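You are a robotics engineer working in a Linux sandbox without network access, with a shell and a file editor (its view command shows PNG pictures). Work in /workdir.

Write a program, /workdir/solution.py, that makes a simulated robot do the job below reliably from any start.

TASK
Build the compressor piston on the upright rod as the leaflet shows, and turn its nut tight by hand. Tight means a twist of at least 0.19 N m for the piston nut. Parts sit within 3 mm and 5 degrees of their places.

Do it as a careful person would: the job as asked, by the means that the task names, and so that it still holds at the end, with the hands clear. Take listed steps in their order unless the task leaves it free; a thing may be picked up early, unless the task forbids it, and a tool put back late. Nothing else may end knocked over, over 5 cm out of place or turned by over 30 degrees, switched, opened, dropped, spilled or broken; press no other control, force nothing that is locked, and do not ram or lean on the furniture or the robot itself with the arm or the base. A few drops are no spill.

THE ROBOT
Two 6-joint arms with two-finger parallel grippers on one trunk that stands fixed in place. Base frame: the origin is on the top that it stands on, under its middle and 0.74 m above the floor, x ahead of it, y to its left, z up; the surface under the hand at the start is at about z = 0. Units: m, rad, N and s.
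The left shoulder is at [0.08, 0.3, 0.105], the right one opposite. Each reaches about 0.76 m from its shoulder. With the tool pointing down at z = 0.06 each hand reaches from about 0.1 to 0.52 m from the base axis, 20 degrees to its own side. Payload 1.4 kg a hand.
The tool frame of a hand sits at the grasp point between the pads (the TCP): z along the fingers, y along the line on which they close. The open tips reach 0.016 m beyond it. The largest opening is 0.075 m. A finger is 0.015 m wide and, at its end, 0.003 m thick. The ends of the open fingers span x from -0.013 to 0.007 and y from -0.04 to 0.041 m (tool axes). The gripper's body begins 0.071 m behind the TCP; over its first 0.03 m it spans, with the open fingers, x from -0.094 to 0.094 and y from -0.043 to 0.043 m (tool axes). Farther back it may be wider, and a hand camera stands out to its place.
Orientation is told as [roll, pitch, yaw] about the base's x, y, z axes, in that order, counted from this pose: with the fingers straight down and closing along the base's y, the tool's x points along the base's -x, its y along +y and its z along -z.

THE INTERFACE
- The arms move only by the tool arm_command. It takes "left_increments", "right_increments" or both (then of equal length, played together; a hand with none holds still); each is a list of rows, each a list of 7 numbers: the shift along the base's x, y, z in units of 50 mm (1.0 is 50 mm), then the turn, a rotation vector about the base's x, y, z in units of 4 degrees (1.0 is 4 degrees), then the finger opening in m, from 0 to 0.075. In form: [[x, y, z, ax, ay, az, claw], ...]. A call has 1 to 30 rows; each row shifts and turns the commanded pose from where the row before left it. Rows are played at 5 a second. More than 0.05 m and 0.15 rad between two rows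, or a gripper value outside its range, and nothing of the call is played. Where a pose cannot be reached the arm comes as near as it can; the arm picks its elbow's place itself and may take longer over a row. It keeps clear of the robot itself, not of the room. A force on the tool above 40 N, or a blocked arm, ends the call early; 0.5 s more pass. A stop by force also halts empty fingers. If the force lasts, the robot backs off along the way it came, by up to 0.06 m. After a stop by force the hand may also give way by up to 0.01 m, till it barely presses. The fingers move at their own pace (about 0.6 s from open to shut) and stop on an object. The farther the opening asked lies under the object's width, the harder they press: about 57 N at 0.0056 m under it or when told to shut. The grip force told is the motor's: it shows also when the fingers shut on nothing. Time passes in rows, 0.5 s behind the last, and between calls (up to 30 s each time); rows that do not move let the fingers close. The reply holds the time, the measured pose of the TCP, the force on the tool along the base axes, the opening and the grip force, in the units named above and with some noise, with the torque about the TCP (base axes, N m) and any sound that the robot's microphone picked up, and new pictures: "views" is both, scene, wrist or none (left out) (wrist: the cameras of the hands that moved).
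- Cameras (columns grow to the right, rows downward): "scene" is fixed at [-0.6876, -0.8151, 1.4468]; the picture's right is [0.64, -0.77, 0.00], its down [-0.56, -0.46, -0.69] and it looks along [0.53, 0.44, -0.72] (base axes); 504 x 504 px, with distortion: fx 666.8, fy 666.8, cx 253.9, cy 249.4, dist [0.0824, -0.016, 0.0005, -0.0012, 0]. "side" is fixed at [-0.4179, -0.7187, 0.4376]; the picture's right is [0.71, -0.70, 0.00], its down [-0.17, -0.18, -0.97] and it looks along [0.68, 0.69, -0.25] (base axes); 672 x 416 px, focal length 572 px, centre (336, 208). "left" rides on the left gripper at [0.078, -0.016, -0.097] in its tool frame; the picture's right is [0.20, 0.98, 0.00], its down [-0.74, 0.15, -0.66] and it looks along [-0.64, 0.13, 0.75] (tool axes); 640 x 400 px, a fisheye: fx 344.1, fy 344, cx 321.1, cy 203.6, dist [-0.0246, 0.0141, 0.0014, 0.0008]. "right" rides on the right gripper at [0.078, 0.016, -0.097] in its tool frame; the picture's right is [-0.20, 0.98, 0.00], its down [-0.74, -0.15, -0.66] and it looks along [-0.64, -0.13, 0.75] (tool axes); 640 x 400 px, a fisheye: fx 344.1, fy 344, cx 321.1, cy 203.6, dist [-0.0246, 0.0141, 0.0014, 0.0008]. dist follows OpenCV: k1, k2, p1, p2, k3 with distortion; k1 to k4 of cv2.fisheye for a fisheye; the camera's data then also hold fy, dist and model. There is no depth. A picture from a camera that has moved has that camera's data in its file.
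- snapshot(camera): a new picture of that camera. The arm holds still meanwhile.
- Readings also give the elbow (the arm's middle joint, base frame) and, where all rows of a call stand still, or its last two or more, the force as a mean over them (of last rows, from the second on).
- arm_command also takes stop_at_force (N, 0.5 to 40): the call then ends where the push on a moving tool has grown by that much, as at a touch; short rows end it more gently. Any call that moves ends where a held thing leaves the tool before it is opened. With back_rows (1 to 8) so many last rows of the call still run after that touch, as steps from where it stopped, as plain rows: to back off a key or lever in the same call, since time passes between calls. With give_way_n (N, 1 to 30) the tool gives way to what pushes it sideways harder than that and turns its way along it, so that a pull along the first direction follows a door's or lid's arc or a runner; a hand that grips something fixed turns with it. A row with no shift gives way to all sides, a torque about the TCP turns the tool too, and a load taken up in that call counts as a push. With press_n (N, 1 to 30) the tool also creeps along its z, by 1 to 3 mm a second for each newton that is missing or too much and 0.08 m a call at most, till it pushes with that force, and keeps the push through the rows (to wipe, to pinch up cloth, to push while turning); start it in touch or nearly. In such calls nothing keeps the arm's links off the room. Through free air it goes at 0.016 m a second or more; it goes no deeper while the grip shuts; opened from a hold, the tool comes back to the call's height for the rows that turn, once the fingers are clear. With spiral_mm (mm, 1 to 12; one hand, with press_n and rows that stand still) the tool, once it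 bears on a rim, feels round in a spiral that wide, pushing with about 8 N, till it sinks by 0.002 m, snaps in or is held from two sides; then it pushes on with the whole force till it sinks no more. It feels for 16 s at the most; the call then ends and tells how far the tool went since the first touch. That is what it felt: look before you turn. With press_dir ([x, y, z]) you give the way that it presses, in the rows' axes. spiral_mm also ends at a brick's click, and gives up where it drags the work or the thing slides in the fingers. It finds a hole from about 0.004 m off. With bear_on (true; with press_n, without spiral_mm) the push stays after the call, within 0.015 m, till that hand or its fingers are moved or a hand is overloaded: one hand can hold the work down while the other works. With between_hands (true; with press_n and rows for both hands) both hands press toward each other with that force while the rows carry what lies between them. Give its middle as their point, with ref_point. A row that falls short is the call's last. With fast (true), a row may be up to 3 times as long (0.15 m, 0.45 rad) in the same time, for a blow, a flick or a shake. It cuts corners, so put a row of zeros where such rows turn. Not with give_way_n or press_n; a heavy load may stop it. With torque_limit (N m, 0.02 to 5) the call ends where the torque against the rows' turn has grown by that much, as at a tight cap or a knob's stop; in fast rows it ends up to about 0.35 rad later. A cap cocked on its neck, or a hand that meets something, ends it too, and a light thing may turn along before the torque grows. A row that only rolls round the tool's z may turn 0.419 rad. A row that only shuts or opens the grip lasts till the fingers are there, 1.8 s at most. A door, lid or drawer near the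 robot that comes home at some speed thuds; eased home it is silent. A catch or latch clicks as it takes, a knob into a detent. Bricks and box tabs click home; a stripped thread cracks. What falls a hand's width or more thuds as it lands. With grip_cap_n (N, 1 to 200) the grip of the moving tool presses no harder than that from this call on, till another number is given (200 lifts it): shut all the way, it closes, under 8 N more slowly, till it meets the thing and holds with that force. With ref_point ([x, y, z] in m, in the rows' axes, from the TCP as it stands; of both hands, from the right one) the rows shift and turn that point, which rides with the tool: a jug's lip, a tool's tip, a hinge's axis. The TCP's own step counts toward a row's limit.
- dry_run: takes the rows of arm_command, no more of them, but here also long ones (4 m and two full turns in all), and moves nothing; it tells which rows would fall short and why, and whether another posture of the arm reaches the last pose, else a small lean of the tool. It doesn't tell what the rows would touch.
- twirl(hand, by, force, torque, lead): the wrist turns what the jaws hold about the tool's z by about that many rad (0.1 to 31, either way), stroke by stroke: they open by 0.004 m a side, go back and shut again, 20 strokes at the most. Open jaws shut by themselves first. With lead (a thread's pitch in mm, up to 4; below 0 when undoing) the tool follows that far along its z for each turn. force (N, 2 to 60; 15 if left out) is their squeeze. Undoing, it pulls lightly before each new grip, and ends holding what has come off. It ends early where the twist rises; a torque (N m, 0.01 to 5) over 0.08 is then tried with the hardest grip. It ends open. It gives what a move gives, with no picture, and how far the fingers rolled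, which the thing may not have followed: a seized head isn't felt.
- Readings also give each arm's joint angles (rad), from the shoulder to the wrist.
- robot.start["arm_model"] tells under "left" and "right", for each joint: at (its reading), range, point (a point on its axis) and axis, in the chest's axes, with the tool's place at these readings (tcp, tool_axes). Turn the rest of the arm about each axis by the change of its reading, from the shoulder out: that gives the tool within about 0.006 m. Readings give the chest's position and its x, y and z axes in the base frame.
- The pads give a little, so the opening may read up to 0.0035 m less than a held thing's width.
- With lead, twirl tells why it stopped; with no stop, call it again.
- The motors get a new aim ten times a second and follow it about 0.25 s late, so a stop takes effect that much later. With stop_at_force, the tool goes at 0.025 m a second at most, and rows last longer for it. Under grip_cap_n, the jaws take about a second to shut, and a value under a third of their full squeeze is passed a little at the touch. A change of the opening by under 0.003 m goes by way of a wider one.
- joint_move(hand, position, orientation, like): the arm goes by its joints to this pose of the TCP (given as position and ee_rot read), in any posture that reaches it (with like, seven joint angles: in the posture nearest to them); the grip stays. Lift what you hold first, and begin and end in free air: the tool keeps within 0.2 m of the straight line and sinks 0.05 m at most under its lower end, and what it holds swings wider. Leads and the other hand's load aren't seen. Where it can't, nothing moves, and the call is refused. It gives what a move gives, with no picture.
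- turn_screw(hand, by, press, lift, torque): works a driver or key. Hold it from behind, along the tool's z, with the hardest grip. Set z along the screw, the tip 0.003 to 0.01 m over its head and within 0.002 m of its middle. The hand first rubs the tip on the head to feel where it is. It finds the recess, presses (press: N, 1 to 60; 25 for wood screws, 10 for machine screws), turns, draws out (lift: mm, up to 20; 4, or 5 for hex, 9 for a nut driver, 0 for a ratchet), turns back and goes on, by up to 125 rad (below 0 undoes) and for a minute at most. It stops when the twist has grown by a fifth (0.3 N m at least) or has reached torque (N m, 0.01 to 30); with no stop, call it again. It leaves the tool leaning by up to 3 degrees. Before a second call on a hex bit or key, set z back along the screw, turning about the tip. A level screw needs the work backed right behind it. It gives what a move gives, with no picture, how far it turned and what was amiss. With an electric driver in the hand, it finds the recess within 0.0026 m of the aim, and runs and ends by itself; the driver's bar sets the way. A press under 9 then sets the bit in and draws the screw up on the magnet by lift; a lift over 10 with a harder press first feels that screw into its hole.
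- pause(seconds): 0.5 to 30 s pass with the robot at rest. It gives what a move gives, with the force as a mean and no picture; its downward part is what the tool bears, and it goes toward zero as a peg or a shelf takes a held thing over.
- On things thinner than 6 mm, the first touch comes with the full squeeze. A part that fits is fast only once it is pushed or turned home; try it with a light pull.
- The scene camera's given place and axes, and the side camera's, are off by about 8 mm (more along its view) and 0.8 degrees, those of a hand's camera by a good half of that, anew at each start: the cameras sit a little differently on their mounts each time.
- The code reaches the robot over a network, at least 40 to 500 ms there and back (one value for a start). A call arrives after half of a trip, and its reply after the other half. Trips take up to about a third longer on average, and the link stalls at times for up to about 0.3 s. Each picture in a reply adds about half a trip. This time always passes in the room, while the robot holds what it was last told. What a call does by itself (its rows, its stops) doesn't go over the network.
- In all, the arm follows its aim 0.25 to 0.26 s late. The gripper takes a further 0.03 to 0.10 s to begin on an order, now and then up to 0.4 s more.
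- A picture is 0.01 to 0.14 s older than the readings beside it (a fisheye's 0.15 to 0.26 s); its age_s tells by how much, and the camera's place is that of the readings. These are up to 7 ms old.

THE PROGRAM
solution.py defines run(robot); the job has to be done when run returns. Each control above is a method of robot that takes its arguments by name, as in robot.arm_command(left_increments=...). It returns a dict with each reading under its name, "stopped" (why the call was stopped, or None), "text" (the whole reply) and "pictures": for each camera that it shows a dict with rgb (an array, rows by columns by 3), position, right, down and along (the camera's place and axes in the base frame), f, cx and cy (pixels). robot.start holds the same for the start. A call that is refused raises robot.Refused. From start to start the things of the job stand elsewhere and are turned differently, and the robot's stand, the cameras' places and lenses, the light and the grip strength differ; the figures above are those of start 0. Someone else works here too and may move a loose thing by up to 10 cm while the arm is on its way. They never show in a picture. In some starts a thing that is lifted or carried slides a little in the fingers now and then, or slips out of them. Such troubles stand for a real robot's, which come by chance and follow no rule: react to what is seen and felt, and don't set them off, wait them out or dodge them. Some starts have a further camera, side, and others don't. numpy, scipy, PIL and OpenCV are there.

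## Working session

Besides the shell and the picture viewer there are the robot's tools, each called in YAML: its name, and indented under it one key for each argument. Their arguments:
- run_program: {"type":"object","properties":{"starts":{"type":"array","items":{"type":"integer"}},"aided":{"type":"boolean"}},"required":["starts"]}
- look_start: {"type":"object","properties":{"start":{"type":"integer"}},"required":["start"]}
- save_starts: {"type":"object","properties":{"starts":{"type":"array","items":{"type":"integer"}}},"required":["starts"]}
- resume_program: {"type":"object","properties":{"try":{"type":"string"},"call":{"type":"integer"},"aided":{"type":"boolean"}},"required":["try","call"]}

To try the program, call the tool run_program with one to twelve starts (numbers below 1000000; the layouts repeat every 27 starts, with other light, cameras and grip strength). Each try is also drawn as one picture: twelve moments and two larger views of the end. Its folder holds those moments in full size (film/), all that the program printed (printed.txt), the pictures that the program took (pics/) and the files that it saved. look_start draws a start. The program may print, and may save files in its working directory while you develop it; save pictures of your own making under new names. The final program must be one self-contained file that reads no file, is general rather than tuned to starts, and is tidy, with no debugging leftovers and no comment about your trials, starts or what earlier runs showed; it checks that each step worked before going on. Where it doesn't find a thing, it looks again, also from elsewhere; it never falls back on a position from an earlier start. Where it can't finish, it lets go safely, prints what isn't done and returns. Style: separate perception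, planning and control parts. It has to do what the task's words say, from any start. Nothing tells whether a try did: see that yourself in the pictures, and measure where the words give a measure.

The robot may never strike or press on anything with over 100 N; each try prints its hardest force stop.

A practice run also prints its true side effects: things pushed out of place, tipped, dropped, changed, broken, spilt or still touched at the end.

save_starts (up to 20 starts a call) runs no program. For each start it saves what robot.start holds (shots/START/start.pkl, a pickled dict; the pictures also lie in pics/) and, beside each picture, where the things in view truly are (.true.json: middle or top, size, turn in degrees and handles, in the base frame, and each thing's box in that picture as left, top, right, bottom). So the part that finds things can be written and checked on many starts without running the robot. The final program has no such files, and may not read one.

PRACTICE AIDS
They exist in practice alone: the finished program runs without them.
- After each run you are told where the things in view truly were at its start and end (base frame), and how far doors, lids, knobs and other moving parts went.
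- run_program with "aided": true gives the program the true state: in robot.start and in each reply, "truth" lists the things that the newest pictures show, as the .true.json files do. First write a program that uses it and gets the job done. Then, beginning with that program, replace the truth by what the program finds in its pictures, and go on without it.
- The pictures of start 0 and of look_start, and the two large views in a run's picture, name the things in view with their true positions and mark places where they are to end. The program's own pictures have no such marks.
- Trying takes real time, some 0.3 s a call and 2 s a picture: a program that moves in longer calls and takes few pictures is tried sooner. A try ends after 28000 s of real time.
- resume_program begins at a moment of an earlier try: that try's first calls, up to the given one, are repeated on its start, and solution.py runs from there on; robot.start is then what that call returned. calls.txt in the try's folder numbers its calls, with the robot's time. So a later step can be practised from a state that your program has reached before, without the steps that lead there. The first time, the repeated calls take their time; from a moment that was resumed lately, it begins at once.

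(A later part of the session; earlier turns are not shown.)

View /workdir/dev/m_scene_0.png

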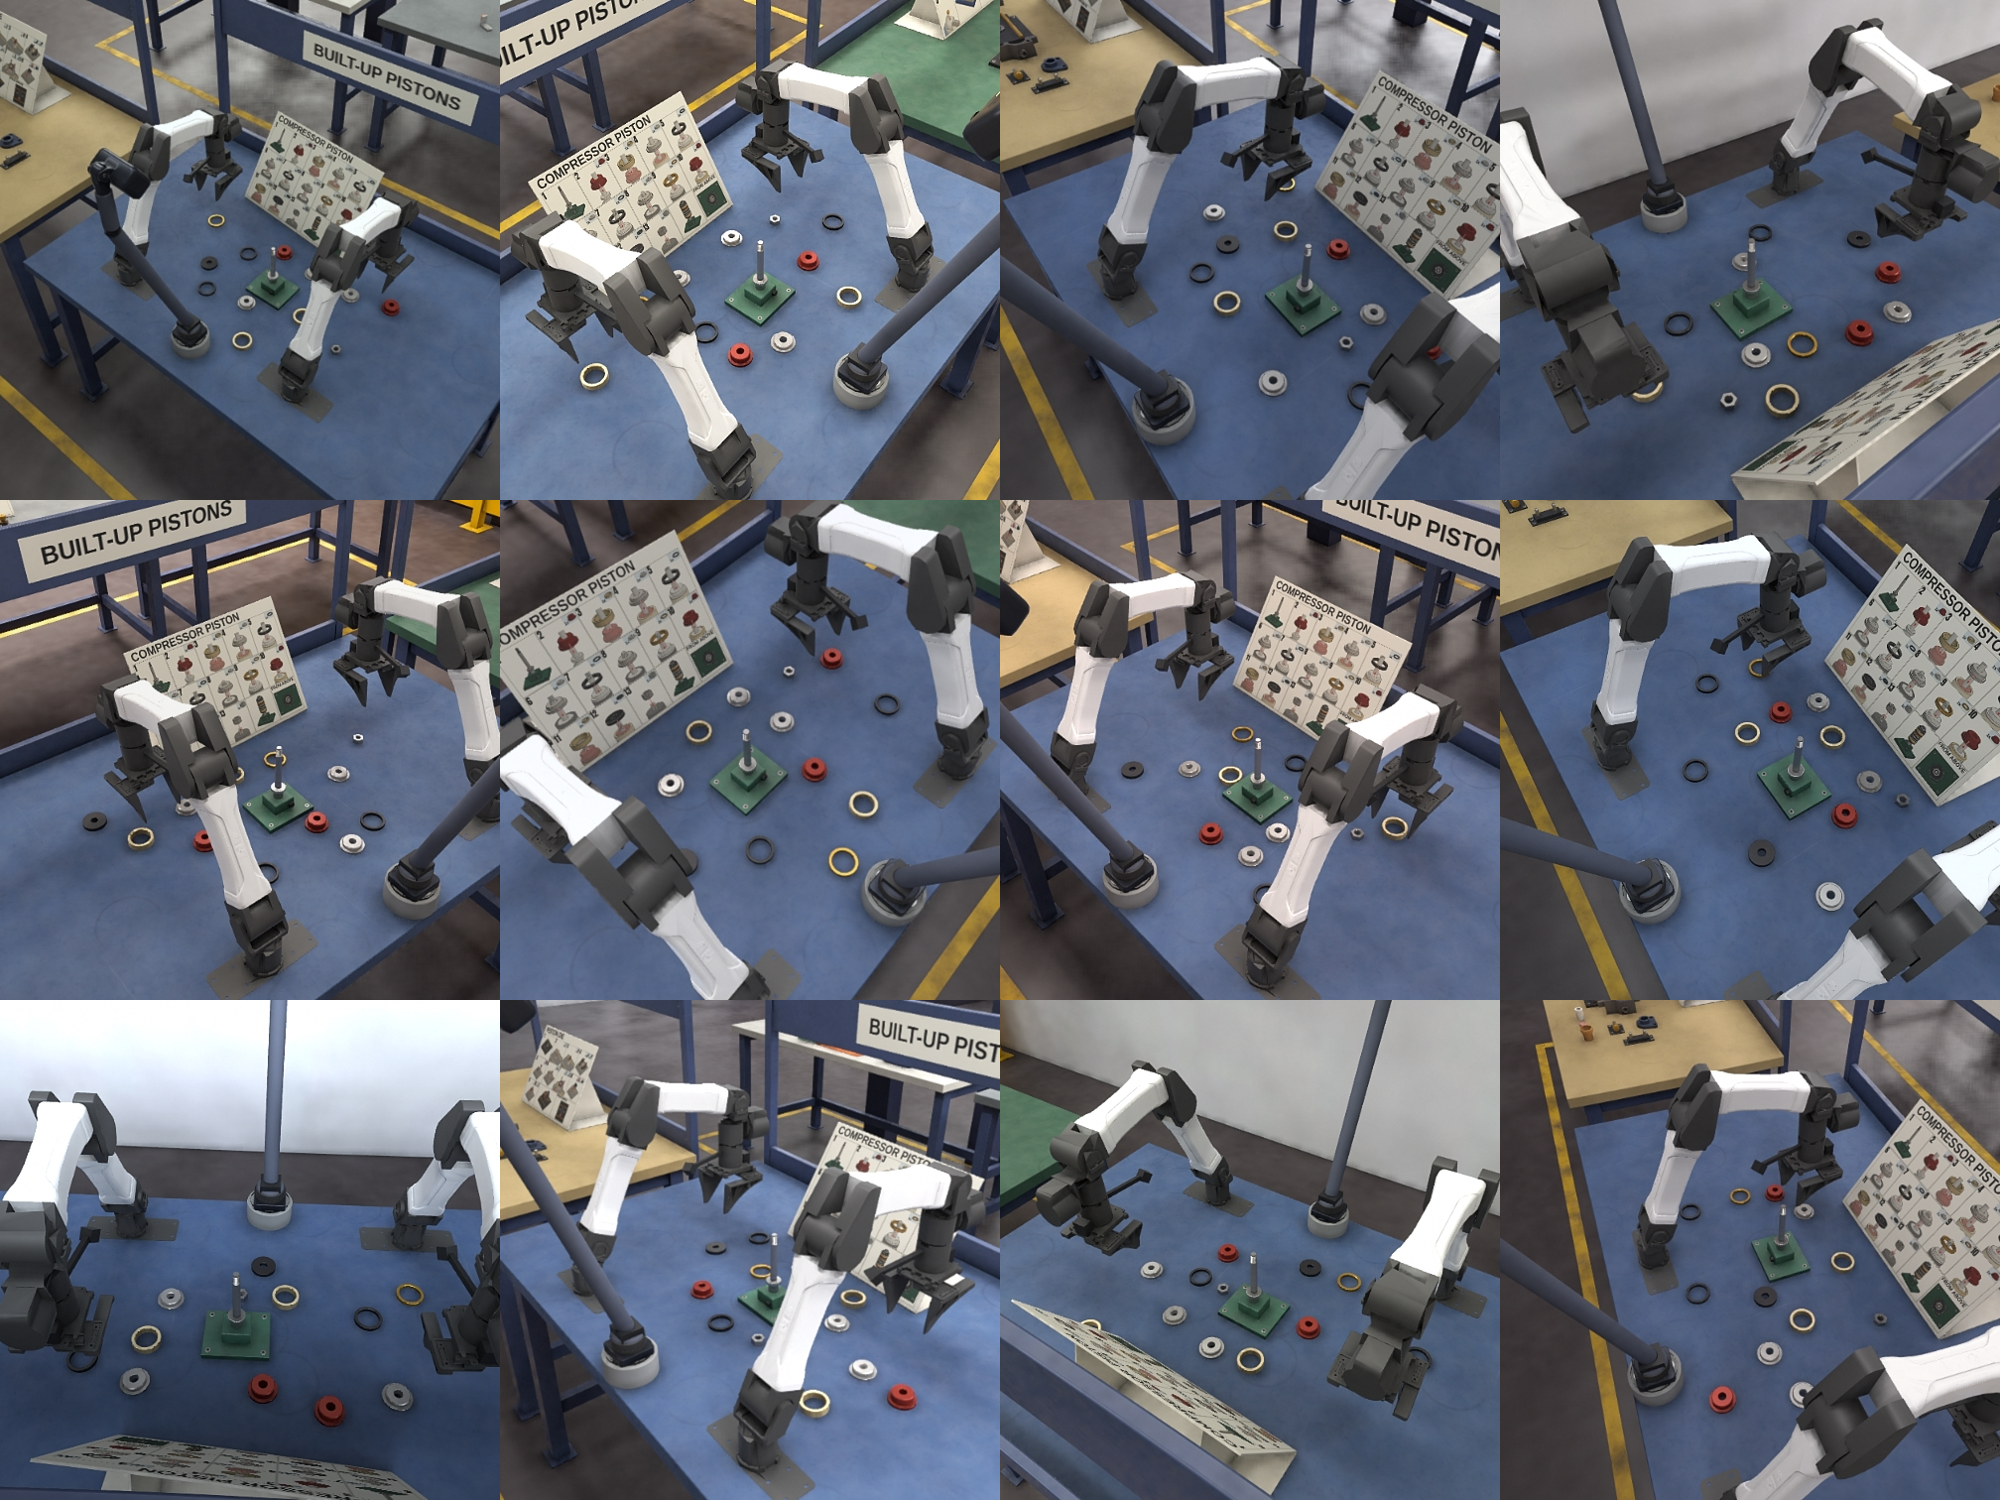

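```bash
cd /workdir; cat > dev/base.py <<'E'
import numpy as np, pickle, time
from scipy.spatial.transform import Rotation as Rot
R0=np.diag([-1.,1,-1])
def rpy(r,p,y): return Rot.from_euler('xyz',[r,p,y]).as_matrix()@R0
class Arm:
    def __init__(s,robot,side):
        s.robot=robot; s.side=side; s.r=robot.start
        s.cp=s.p.copy(); s.cR=s.R.copy(); s.w=0.075
    @property
    def p(s): return np.array(s.r[s.side+'_position'])
    @property
    def R(s): return rpy(*s.r[s.side+'_ee_rot'])
    def rows(s,p,R,w,step=0.03,ang=0.12,hold=0):
        d=np.array(p)-s.cp; rv=Rot.from_matrix(R@s.cR.T).as_rotvec()
        n=max(1,int(np.ceil(max(np.linalg.norm(d)/step,np.linalg.norm(rv)/ang))))
        return [[*(d/n/0.05),*(np.degrees(rv)/n/4),w]]*n+[[0,0,0,0,0,0,w]]*hold
    def go(s,p=None,R=None,w=None,step=0.03,hold=0,**kw):
        p=s.cp if p is None else np.array(p,float); R=s.cR if R is None else R; w=s.w if w is None else w
        rows=[[float(v) for v in r] for r in s.rows(p,R,w,step,hold=hold)]
        for i in range(0,len(rows),30):
            s.r=s.robot.arm_command(**{s.side+'_increments':rows[i:i+30]},**kw)
        s.cp=p; s.cR=R; s.w=w
        e=np.degrees(Rot.from_matrix(s.R@R.T).as_rotvec())
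        print(s.side,'t',s.r['time_s'],'cmd',np.round(p,4),'err mm',np.round((s.p-p)*1000,1),'rot',np.round(e,2),'F',s.r[s.side+'_force'],'T',s.r[s.side+'_wrist_torque'],'w',s.r[s.side+'_width'],s.r[s.side+'_grasp_force'],s.r['stopped'])
        return s.r
E
cat dev/base.py > solution.py; cat >> solution.py <<'E'
def run(robot):
    print([k for k in robot.start]); print(robot.start.get('truth'))
    a=Arm(robot,'left')
    a.go([0.36,0.3,0.25])
    for y,z,pt in [(0.17,0.25,-0.6),(0.05,0.25,-0.6),(-0.07,0.25,-0.6)]:
        r=a.go([0.50,y,z],rpy(0,pt,-0.25),views='wrist')
    print(r['text']); print(r.keys()); print(r.get('truth'))
    for y,z,pt in [(-0.07,0.18,-0.7),(0.05,0.18,-0.7),(0.17,0.18,-0.7)]:
        r=a.go([0.48,y,z],rpy(0,pt,-0.25),views='wrist')
    a.go([0.35,0.1,0.25],rpy(0,0,-0.7))
    a.go([0.3,0.0,0.22],rpy(0,0,-0.8),views='both')
    a.go([0.3,0.0,0.22],rpy(0,0,-0.8),views='wrist')
    a.go([0.28,0.07,0.17],rpy(0,-0.5,-0.8),views='wrist')
    a.go([0.36,0.3,0.25],rpy(0,0,0))
E
```

```text
(no output)
```

run_program:
  starts: [0]
  aided: true

```text
start 0: the program ran to its end; ended at 20 s after 12 calls; force stops 0; side effects: none; picture: runs/003_start0/film.png
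truly, at the start (base frame, m): tall carrier middle [0.418, 0.012, 0.01], turned -158.0 degrees; rider band middle [0.256, -0.178, 0.007], turned 163.0 degrees; short carrier middle [0.2, -0.024, 0.007], turned -172.0 degrees; sealing ring middle [0.168, 0.098, 0.004], turned 91.0 degrees; short carrier middle [0.406, -0.105, 0.007], turned 146.0 degrees; sealing ring middle [0.349, 0.096, 0.004], turned -121.0 degrees; short carrier middle [0.408, -0.235, 0.007], turned -79.0 degrees; breaker ring middle [0.394, 0.267, 0.004], turned -23.0 degrees; tall carrier middle [0.44, -0.346, 0.01], turned -171.0 degrees; rider band middle [0.089, -0.103, 0.007], turned 33.0 degrees; end plate middle [0.244, 0.16, 0.005], turned 91.0 degrees; piston nut middle [0.225, -0.311, 0.007], turned 5.0 degrees; leaflet middle [0.61, 0.054, 0.133], turned -97.0 degrees
truly, at the end (base frame, m): tall carrier middle [0.418, 0.012, 0.01], turned -158.0 degrees; rider band middle [0.256, -0.178, 0.007], turned 163.0 degrees; short carrier middle [0.2, -0.024, 0.007], turned -172.0 degrees; sealing ring middle [0.168, 0.098, 0.004], turned 91.0 degrees; short carrier middle [0.406, -0.105, 0.007], turned 146.0 degrees; sealing ring middle [0.349, 0.096, 0.004], turned -121.0 degrees; short carrier middle [0.408, -0.235, 0.007], turned -79.0 degrees; breaker ring middle [0.394, 0.267, 0.004], turned -23.0 degrees; tall carrier middle [0.44, -0.346, 0.01], turned -171.0 degrees; rider band middle [0.089, -0.103, 0.007], turned 33.0 degrees; end plate middle [0.244, 0.16, 0.005], turned 91.0 degrees; piston nut middle [0.225, -0.311, 0.007], turned 5.0 degrees; leaflet middle [0.61, 0.054, 0.133], turned -97.0 degrees
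04], 'size': [0.052, 0.052, 0.008], 'yaw': 91.0, 'tilt': 0, 'foot_top_z': [0.0, 0.008]}, {'name': 'short carrier', 'centre': [0.406, -0.105, 0.007], 'size': [0.05, 0.05, 0.013], 'yaw': 146.0, 'tilt': 0, 'foot_top_z': [0.0, 0.013]}, {'name': 'sealing ring', 'centre': [0.349, 0.096, 0.004], 'size': [0.052, 0.052, 0.008], 'yaw': -121.0, 'tilt': 0, 'foot_top_z': [0.0, 0.008]}, {'name': 'short carrier', 'centre': [0.408, -0.235, 0.007], 'size': [0.05, 0.05, 0.013], 'yaw': -79.0, 'tilt': 0, 'foot_top_z': [0.0, 0.013]}, {'name': 'breaker ring', 'centre': [0.394, 0.267, 0.004], 'size': [0.052, 0.052, 0.008], 'yaw': -23.0, 'tilt': 0, 'foot_top_z': [0.0, 0.008]}, {'name': 'tall carrier', 'centre': [0.44, -0.346, 0.01], 'size': [0.05, 0.05, 0.02], 'yaw': -171.0, 'tilt': 0, 'foot_top_z': [0.0, 0.02]}, {'name': 'rider band', 'centre': [0.089, -0.103, 0.007], 'size': [0.052, 0.052, 0.014], 'yaw': 33.0, 'tilt': 0, 'foot_top_z': [0.0, 0.014]}, {'name': 'end plate', 'centre': [0.244, 0.16, 0.005], 'size': [0.05, 0.05, 0.009], 'yaw': 91.0, 'tilt': 0, 'foot_top_z': [0.0, 0.009]}, {'name': 'piston nut', 'centre': [0.225, -0.311, 0.007], 'size': [0.028, 0.024, 0.013], 'yaw': 5.0, 'tilt': 0, 'foot_top_z': [0.0, 0.013]}, {'name': 'leaflet', 'centre': [0.61, 0.054, 0.133], 'size': [0.42, 0.193, 0.265], 'yaw': -97.0, 'tilt': 0, 'foot_top_z': [0.0, 0.265]}]
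left t 7.7 cmd [ 0.48 -0.07  0.18] err mm [ 25.8  67.5 -94.9] rot [-0.24 -0.23 -0.21] F [2.0, -1.2, 0.5] T [-0.01, -0.01, -0.07] w 0.075 0.2 None
left t 9.5 cmd [0.48 0.05 0.18] err mm [ 23.5  68.2 -97. ] rot [ 0.11  0.09 -0.1 ] F [-1.1, -0.4, 0.7] T [0.03, 0.06, 0.02] w 0.075 0.0 None
left t 11.2 cmd [0.48 0.17 0.18] err mm [ 22.4  68.  -97.1] rot [ 0.08 -0.02  0.02] F [1.6, -0.1, -0.5] T [0.03, 0.01, 0.06] w 0.075 0.0 None
left t 13.3 cmd [0.35 0.1  0.25] err mm [ 21.7  68.3 -94.2] rot [-0.68 -0.18  0.34] F [-2.2, 1.9, -1.4] T [-0.07, -0.01, 0.04] w 0.075 0.0 None
left t 14.8 cmd [0.3  0.   0.22] err mm [ 22.   68.1 -92.3] rot [-0.45 -0.44 -0.06] F [0.9, -0.3, -0.1] T [0.02, 0.05, -0.01] w 0.075 0.1 None
left t 15.7 cmd [0.3  0.   0.22] err mm [ 22.   68.2 -92.5] rot [-0.53 -0.36 -0.06] F [0.7, -0.6, 0.6] T [-0.01, 0.01, -0.03] w 0.075 0.0 None
left t 17.4 cmd [0.28 0.07 0.17] err mm [ 23.5  66.5 -94.2] rot [-0.06 -0.34  0.34] F [-0.1, -0.8, 0.2] T [0.01, 0.05, 0.01] w 0.075 0.2 None
left t 19.9 cmd [0.36 0.3  0.25] err mm [ 21.5  65.3 -94.3] rot [-0.12 -0.69 -0.69] F [-2.0, -0.3, -0.7] T [0.01, -0.01, -0.04] w 0.075 0.0 None
```

```bash
cd /workdir; ls -R runs/003_start0; cat runs/003_start0/calls.txt; cut -c1-600 runs/003_start0/printed.txt
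```

```text
runs/003_start0:
calls.txt
film
film.png
pics
printed.txt
solution.py

runs/003_start0/film:
00_0s.png
01_0s.png
02_5s.png
03_5s.png
04_11s.png
05_11s.png
06_15s.png
07_15s.png
08_20s.png
09_20s.png
10_20s.png
11_20s.png

runs/003_start0/pics:
000_left.json
000_left.png
000_right.json
000_right.png
000_scene.json
000_scene.png
000_side.json
000_side.png
002_left.json
002_left.png
003_left.json
003_left.png
005_left.json
005_left.png
006_left.json
006_left.png
007_left.json
007_left.png
008_left.json
008_left.png
011_left.json
011_left.png
011_scene.json
011_scene.png
012_left.json
012_left.png
013_left.json
013_left.png
1 1.2 s arm_command
2 3.2 s arm_command
3 5.1 s arm_command
4 6.4 s arm_command
5 7.7 s arm_command
6 9.5 s arm_command
7 11.2 s arm_command
8 13.3 s arm_command
9 14.8 s arm_command
10 15.7 s arm_command
11 17.4 s arm_command
12 19.9 s arm_command
['stopped', 'text', 'time_s', 'left_position', 'left_ee_rot', 'left_force', 'left_wrist_torque', 'left_width', 'left_grasp_force', 'left_joint angles', 'left_elbow', 'right_position', 'right_ee_rot', 'right_force', 'right_wrist_torque', 'right_width', 'right_grasp_force', 'right_joint angles', 'right_elbow', 'chest position', 'chest axes', 'truth', 'pictures', 'arm_model']
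[{'name': 'tall carrier', 'centre': [0.418, 0.012, 0.01], 'size': [0.05, 0.05, 0.02], 'yaw': -158.0, 'tilt': 0, 'foot_top_z': [0.0, 0.02]}, {'name': 'rider band', 'centre': [0.256, -0.178, 0.007], 'size': [0.052, 0.052, 0.014], 'yaw': 163.0, 'tilt': 0, 'foot_top_z': [0.0, 0.014]}, {'name': 'short carrier', 'centre': [0.2, -0.024, 0.007], 'size': [0.05, 0.05, 0.013], 'yaw': -172.0, 'tilt': 0, 'foot_top_z': [0.0, 0.013]}, {'name': 'sealing ring', 'centre': [0.168, 0.098, 0.004], 'size': [0.052, 0.052, 0.008], 'yaw': 91.0, 'tilt': 0, 'foot_top_z': [0.0, 0.008]}, {'name': 'short carrier', 'centre'
left t 1.2 cmd [0.36 0.3  0.25] err mm [ 25.2  -3.8 -99. ] rot [ 0.    0.11 -0.11] F [2.1, 0.3, 0.0] T [-0.01, 0.02, 0.01] w 0.075 0.0 None
left t 3.2 cmd [0.5  0.17 0.25] err mm [ 23.1  -0.7 -93.5] rot [-0.39 -0.2   0.23] F [2.7, -0.9, -0.2] T [0.03, 0.05, 0.02] w 0.075 0.0 None
left t 5.1 cmd [0.5  0.05 0.25] err mm [ 23.9  -1.1 -94. ] rot [-0.36 -0.44 -0.33] F [-2.7, 2.9, -1.8] T [-0.05, 0.0, -0.03] w 0.075 0.1 None
left t 6.4 cmd [ 0.5  -0.07  0.25] err mm [ 24.   68.3 -91. ] rot [-0.64 -0.78 -0.35] F [-0.7, 0.4, -0.3] T [-0.04, -0.03, -0.01] w 0.075 0.1 None
time_s: 6.4
left_position: [0.524, -0.0017, 0.159]
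left_ee_rot: [-0.009, -0.616, -0.251]
left_force: [-0.7, 0.4, -0.3]
left_wrist_torque: [-0.04, -0.03, -0.01]
left_width: 0.075
left_grasp_force: 0.1
left_joint angles: [0.613, 0.965, 0.0, 0.321, 1.269, 1.766, 0.298]
left_elbow: [0.2551, 0.1635, 0.2576]
left hand out of reach, approached as far as the arm can: row 3 (row 3: the arm can't take that pose from this posture; short by 0.023 m and 0.0 rad)
right_position: [0.3967, -0.2966, 0.1189]
right_ee_rot: [0.004, 0.04, 0.002]
right_force: [0.7, -0.6, -0.6]
right_wrist_torque: [-0.01, -0.01, -0.01]
right_width: 0.0751
right_grasp_force: 0.1
right_joint angles: [0.007, 0.464, 0.0, 1.283, 1.435, 1.567, 0.007]
right_elbow: [0.1995, -0.2988, 0.3422]
left joints allow a turn about the tool's z of: [0.175, -0.175]
chest position: [-0.0001, 0.0001, 0.105]
chest axes: [[1.0, 0.0, 0.0], [0.0, 1.0, 0.0], [0.0, 0.0, 1.0]]
dict_keys(['stopped', 'text', 'time_s', 'left_position', 'left_ee_rot', 'left_force', 'left_wrist_torque', 'left_width', 'left_grasp_force', 'left_joint angles', 'left_elbow', 'left hand out of reach, approached as far as the arm can', 'right_position', 'right_ee_rot', 'right_force', 'right_wrist_torque', 'right_width', 'right_grasp_force', 'right_joint angles', 'right_elbow', "left joints allow a turn about the tool's z of", 'chest position', 'chest axes', 'truth', 'pictures'])
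[{'name': 'tall carrier', 'centre': [0.418, 0.012, 0.01], 'size': [0.05, 0.05, 0.02], 'yaw': -158.0, 'tilt': 0, 'foot_top_z': [0.0, 0.02]}, {'name': 'rider band', 'centre': [0.256, -0.178, 0.007], 'size': [0.052, 0.052, 0.014], 'yaw': 163.0, 'tilt': 0, 'foot_top_z': [0.0, 0.014]}, {'name': 'short carrier', 'centre': [0.2, -0.024, 0.007], 'size': [0.05, 0.05, 0.013], 'yaw': -172.0, 'tilt': 0, 'foot_top_z': [0.0, 0.013]}, {'name': 'sealing ring', 'centre': [0.168, 0.098, 0.004], 'size': [0.052, 0.052, 0.008], 'yaw': 91.0, 'tilt': 0, 'foot_top_z': [0.0, 0.008]}, {'name': 'short carrier', 'centre'
left t 7.7 cmd [ 0.48 -0.07  0.18] err mm [ 25.8  67.5 -94.9] rot [-0.24 -0.23 -0.21] F [2.0, -1.2, 0.5] T [-0.01, -0.01, -0.07] w 0.075 0.2 None
left t 9.5 cmd [0.48 0.05 0.18] err mm [ 23.5  68.2 -97. ] rot [ 0.11  0.09 -0.1 ] F [-1.1, -0.4, 0.7] T [0.03, 0.06, 0.02] w 0.075 0.0 None
left t 11.2 cmd [0.48 0.17 0.18] err mm [ 22.4  68.  -97.1] rot [ 0.08 -0.02  0.02] F [1.6, -0.1, -0.5] T [0.03, 0.01, 0.06] w 0.075 0.0 None
left t 13.3 cmd [0.35 0.1  0.25] err mm [ 21.7  68.3 -94.2] rot [-0.68 -0.18  0.34] F [-2.2, 1.9, -1.4] T [-0.07, -0.01, 0.04] w 0.075 0.0 None
left t 14.8 cmd [0.3  0.   0.22] err mm [ 22.   68.1 -92.3] rot [-0.45 -0.44 -0.06] F [0.9, -0.3, -0.1] T [0.02, 0.05, -0.01] w 0.075 0.1 None
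left t 15.7 cmd [0.3  0.   0.22] err mm [ 22.   68.2 -92.5] rot [-0.53 -0.36 -0.06] F [0.7, -0.6, 0.6] T [-0.01, 0.01, -0.03] w 0.075 0.0 None
left t 17.4 cmd [0.28 0.07 0.17] err mm [ 23.5  66.5 -94.2] rot [-0.06 -0.34  0.34] F [-0.1, -0.8, 0.2] T [0.01, 0.05, 0.01] w 0.075 0.2 None
left t 19.9 cmd [0.36 0.3  0.25] err mm [ 21.5  65.3 -94.3] rot [-0.12 -0.69 -0.69] F [-2.0, -0.3, -0.7] T [0.01, -0.01, -0.04] w 0.075 0.0 None
```

View /workdir/runs/003_start0/film.png

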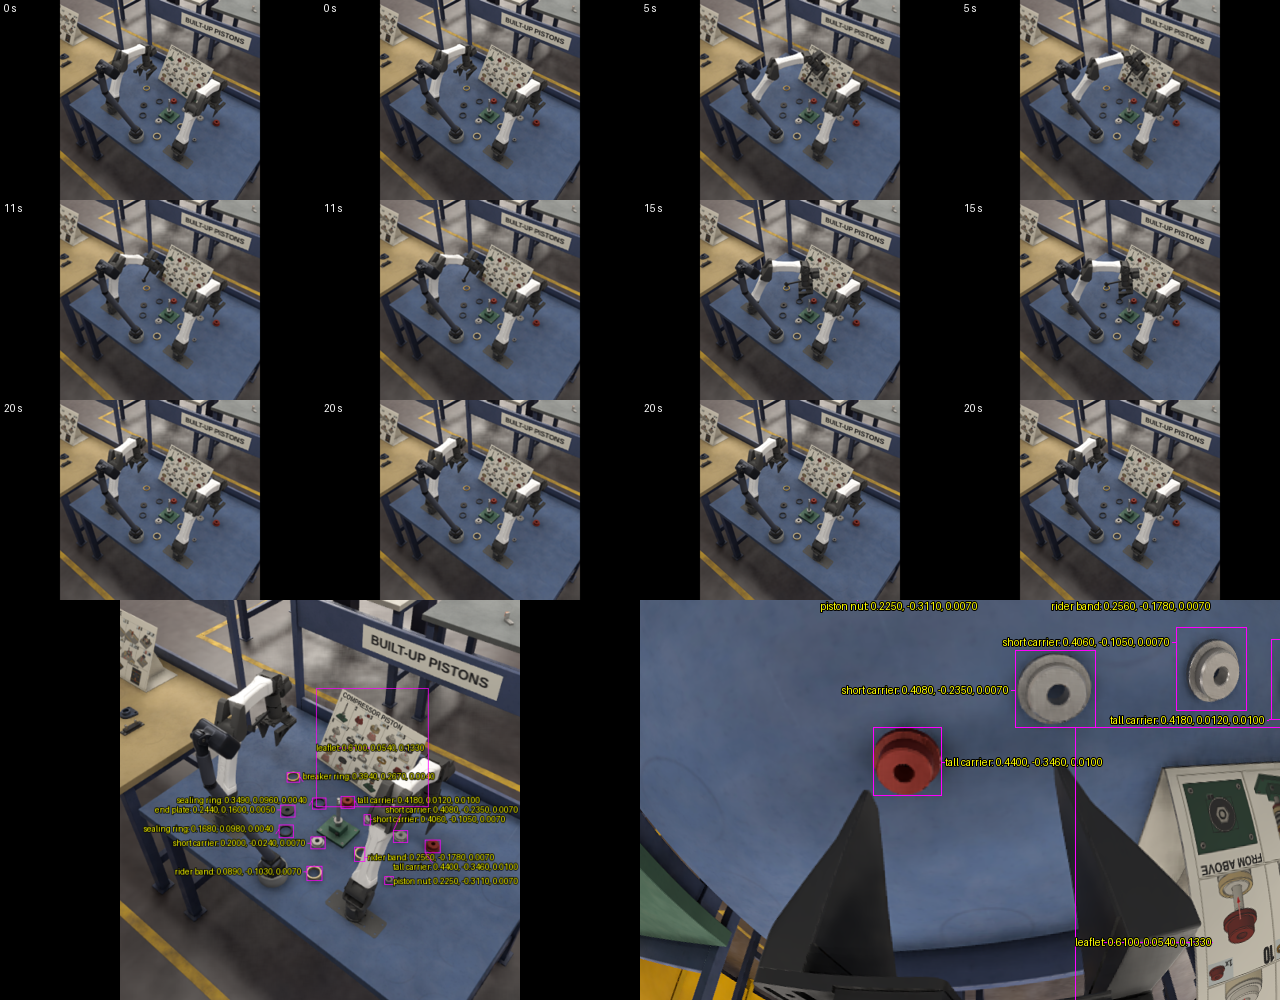

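```bash
cd /workdir; cat > dev/tile.py <<'E'
import sys,cv2,numpy as np
# tile.py out cols scale files...
out=sys.argv[1]; cols=int(sys.argv[2]); sc=float(sys.argv[3]); fs=sys.argv[4:]
ims=[]
for f in fs:
    im=cv2.imread(f)
    if 'left' in f.split('/')[-1] or 'right' in f.split('/')[-1]: im=im[::-1,::-1].copy()
    im=cv2.resize(im,None,fx=sc,fy=sc,interpolation=cv2.INTER_CUBIC if sc>1 else cv2.INTER_AREA)
    cv2.putText(im,f.split('/')[-1][:-4],(4,14),0,0.5,(0,255,255),1); ims.append(im)
h=max(i.shape[0] for i in ims); w=max(i.shape[1] for i in ims)
rows=(len(ims)+cols-1)//cols
M=np.zeros((rows*h,cols*w,3),np.uint8)
for k,i in enumerate(ims): M[k//cols*h:k//cols*h+i.shape[0],k%cols*w:k%cols*w+i.shape[1]]=i
cv2.imwrite(out,M)
E
P=runs/003_start0/pics; python3 dev/tile.py dev/t.png 3 1 $P/002_left.png $P/003_left.png $P/005_left.png $P/006_left.png $P/007_left.png $P/008_left.png $P/011_left.png $P/012_left.png $P/013_left.png
```

```text
(no output)
```

View /workdir/dev/t.png

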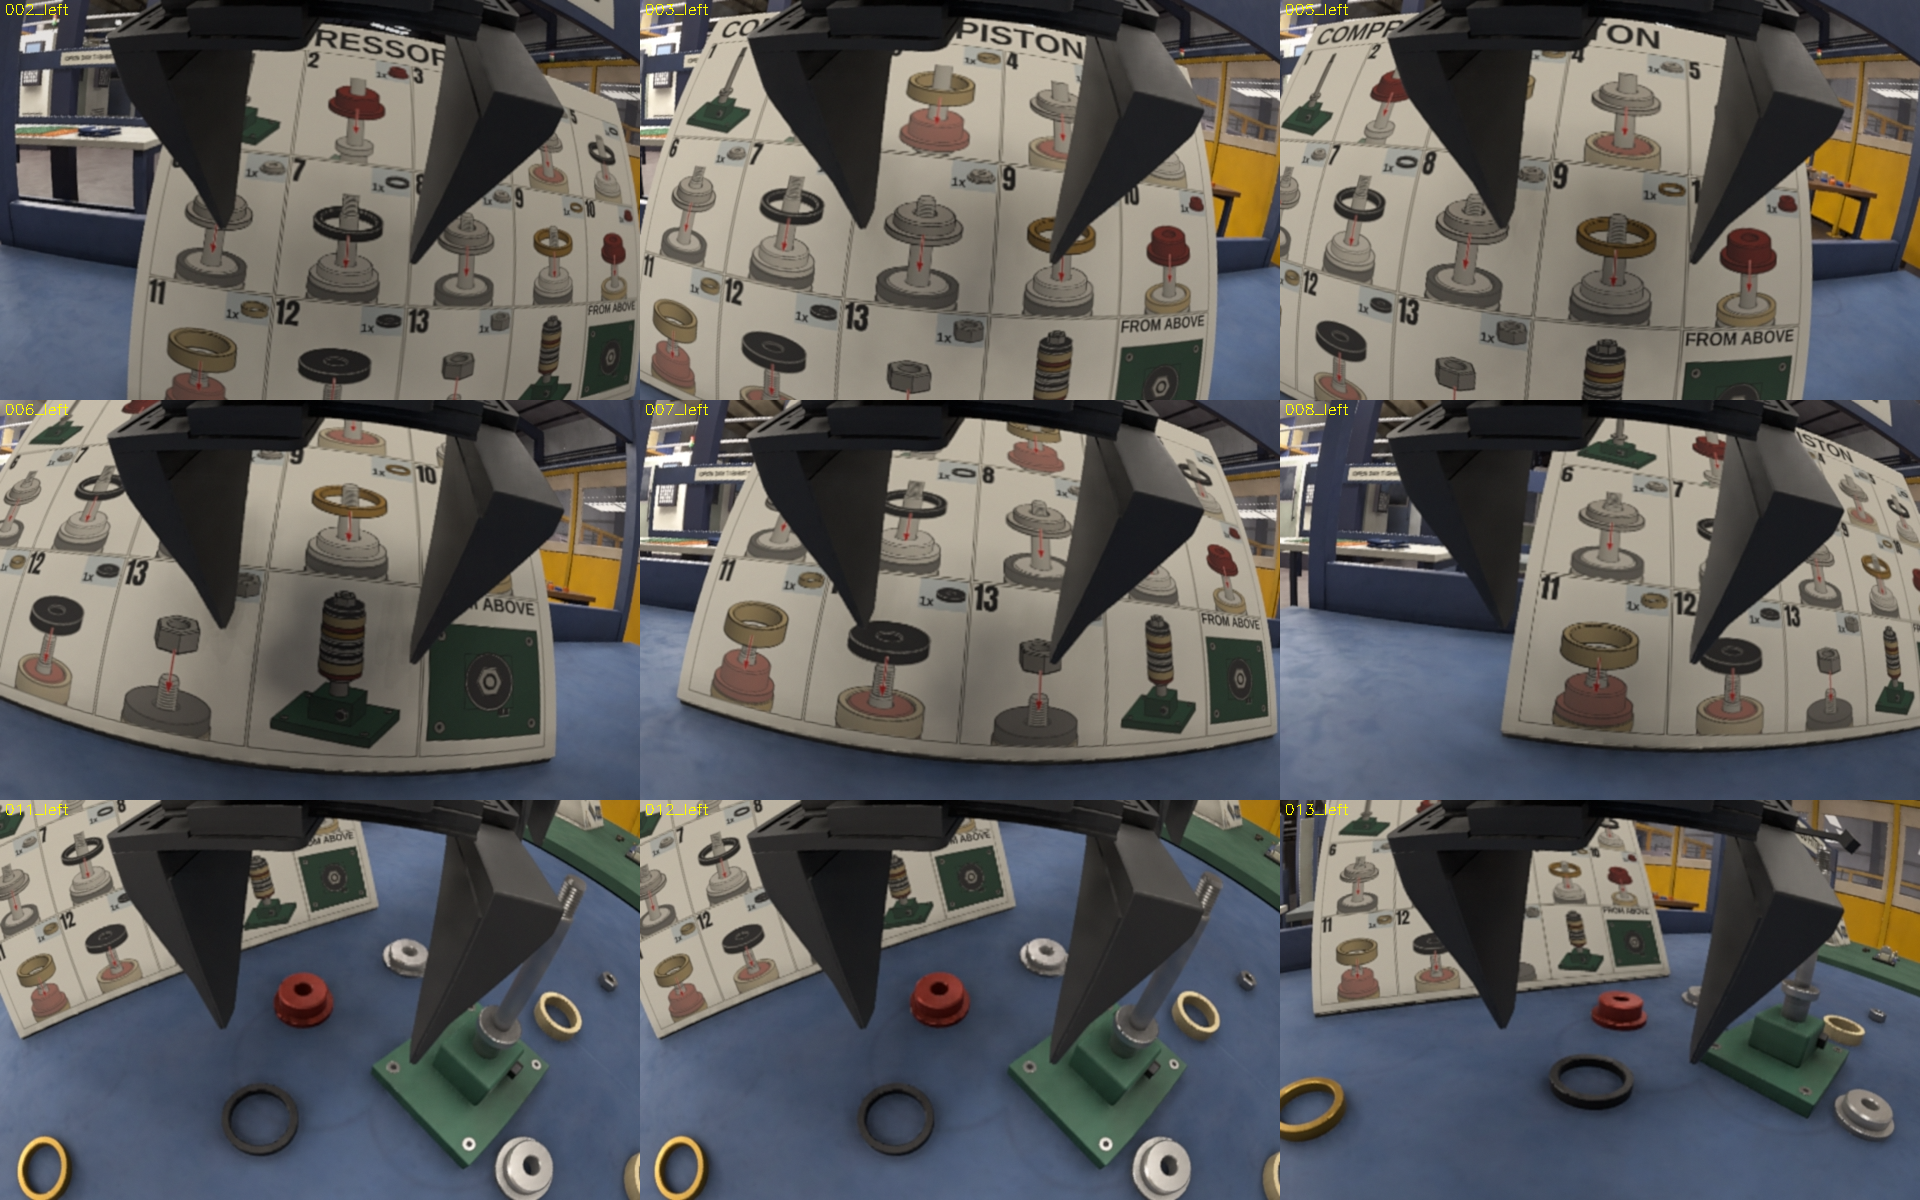

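```bash
cd /workdir; P=runs/003_start0/pics; python3 dev/tile.py dev/t.png 1 2.5 $P/003_left.png $P/006_left.png; python3 dev/tile.py dev/t2.png 1 3 $P/011_left.png
cat > dev/kin.py <<'E'
import numpy as np,pickle
from scipy.spatial.transform import Rotation as Rot
R0=np.diag([-1.,1,-1])
def rpy(r,p,y): return Rot.from_euler('xyz',[r,p,y]).as_matrix()@R0
class Kin:
    def __init__(s,m,chest=(0,0,0.105)):
        idx=[0,1,3,4,5,6]
        s.at=np.array(m['at'])[idx]; s.rng=np.array(m['range'])[idx]; s.pt=np.array(m['point'])[idx]+chest
        s.ax=np.array(m['axis'])[idx]; s.ax/=np.linalg.norm(s.ax,axis=1)[:,None]
        s.tcp=np.array(m['tcp'])+chest; s.Rt=np.array(m['tool_axes']).T
    def fk(s,q,jac=False):
        R=np.eye(3); t=np.zeros(3); A=[];P=[]
        for i in range(6):
            A.append(R@s.ax[i]); P.append(R@s.pt[i]+t)
            Ri=Rot.from_rotvec(s.ax[i]*(q[i]-s.at[i])).as_matrix()
            t=t+R@(s.pt[i]-Ri@s.pt[i]); R=R@Ri
        p=R@s.tcp+t
        if jac:
            A=np.array(A);P=np.array(P)
            return p,R@s.Rt,np.vstack([np.cross(A,p-P).T,A.T]),P
        return p,R@s.Rt
    def ik(s,p,R,q=None):
        q=s.at.copy() if q is None else q.copy()
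        for it in range(60):
            pp,RR,J,_=s.fk(q,True)
            e=np.r_[p-pp,Rot.from_matrix(R@RR.T).as_rotvec()]
            if np.linalg.norm(e)<1e-5: return q
            dq=np.linalg.solve(J.T@J+1e-5*np.eye(6),J.T@e); m=np.abs(dq).max()
            q+=dq*min(1,0.3/m)
        return None
    def margin(s,q): return np.minimum(q-s.rng[:,0],s.rng[:,1]-q)
if __name__=='__main__':
    d=pickle.load(open('shots/0/start.pkl','rb'))
    k=Kin(d['arm_model']['left'])
    np.set_printoptions(precision=3,suppress=True,linewidth=200)
    print(k.fk(np.array([0.613, 0.965, 0.321, 1.269, 1.766, 0.298])))
    for pt in [0,-0.1,-0.2,-0.3,-0.5,-0.8]:
      print('pitch',pt)
      for r in [0.15,0.2,0.25,0.3,0.35,0.4,0.45,0.5,0.55,0.6]:
        ok=[]
        for z in np.arange(0.0,0.5,0.01):
            q=k.ik(np.array([0.06+r,0.3,z]),rpy(0,pt,0))
            if q is not None and k.margin(q).min()>0: ok.append(z)
        print('  r',r,(min(ok),max(ok)) if ok else None)
E
python3 dev/kin.py
```

```text
(array([ 0.524, -0.002,  0.159]), array([[-0.791,  0.256,  0.556],
       [ 0.204,  0.967, -0.154],
       [-0.577, -0.008, -0.817]]))
pitch 0
  r 0.15 (np.float64(0.0), np.float64(0.16))
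  r 0.2 (np.float64(0.0), np.float64(0.17))
  r 0.25 (np.float64(0.0), np.float64(0.17))
  r 0.3 (np.float64(0.0), np.float64(0.16))
  r 0.35 (np.float64(0.0), np.float64(0.14))
  r 0.4 (np.float64(0.0), np.float64(0.11))
  r 0.45 (np.float64(0.0), np.float64(0.05))
  r 0.5 None
  r 0.55 None
  r 0.6 None
pitch -0.1
  r 0.15 (np.float64(0.0), np.float64(0.18))
  r 0.2 (np.float64(0.0), np.float64(0.19))
  r 0.25 (np.float64(0.0), np.float64(0.2))
  r 0.3 (np.float64(0.0), np.float64(0.19))
  r 0.35 (np.float64(0.0), np.float64(0.17))
  r 0.4 (np.float64(0.0), np.float64(0.14))
  r 0.45 (np.float64(0.0), np.float64(0.09))
  r 0.5 None
  r 0.55 None
  r 0.6 None
pitch -0.2
  r 0.15 (np.float64(0.0), np.float64(0.2))
  r 0.2 (np.float64(0.0), np.float64(0.21))
  r 0.25 (np.float64(0.0), np.float64(0.22))
  r 0.3 (np.float64(0.0), np.float64(0.22))
  r 0.35 (np.float64(0.0), np.float64(0.2))
  r 0.4 (np.float64(0.0), np.float64(0.18))
  r 0.45 (np.float64(0.0), np.float64(0.13))
  r 0.5 (np.float64(0.0), np.float64(0.06))
  r 0.55 None
  r 0.6 None
pitch -0.3
  r 0.15 (np.float64(0.0), np.float64(0.21))
  r 0.2 (np.float64(0.0), np.float64(0.23))
  r 0.25 (np.float64(0.0), np.float64(0.24))
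  r 0.3 (np.float64(0.0), np.float64(0.24))
  r 0.35 (np.float64(0.0), np.float64(0.23))
  r 0.4 (np.float64(0.0), np.float64(0.21))
  r 0.45 (np.float64(0.0), np.float64(0.17))
  r 0.5 (np.float64(0.0), np.float64(0.11))
  r 0.55 None
  r 0.6 None
pitch -0.5
  r 0.15 (np.float64(0.0), np.float64(0.26))
  r 0.2 (np.float64(0.0), np.float64(0.28))
  r 0.25 (np.float64(0.0), np.float64(0.29))
  r 0.3 (np.float64(0.0), np.float64(0.3))
  r 0.35 (np.float64(0.0), np.float64(0.29))
  r 0.4 (np.float64(0.0), np.float64(0.27))
  r 0.45 (np.float64(0.0), np.float64(0.24))
  r 0.5 (np.float64(0.0), np.float64(0.19))
  r 0.55 (np.float64(0.0), np.float64(0.11))
  r 0.6 None
pitch -0.8
  r 0.15 (np.float64(0.0), np.float64(0.33))
  r 0.2 (np.float64(0.0), np.float64(0.36))
  r 0.25 (np.float64(0.0), np.float64(0.37))
  r 0.3 (np.float64(0.0), np.float64(0.38))
  r 0.35 (np.float64(0.0), np.float64(0.37))
  r 0.4 (np.float64(0.0), np.float64(0.36))
  r 0.45 (np.float64(0.0), np.float64(0.33))
  r 0.5 (np.float64(0.0), np.float64(0.29))
  r 0.55 (np.float64(0.0), np.float64(0.24))
  r 0.6 (np.float64(0.0), np.float64(0.17))
```

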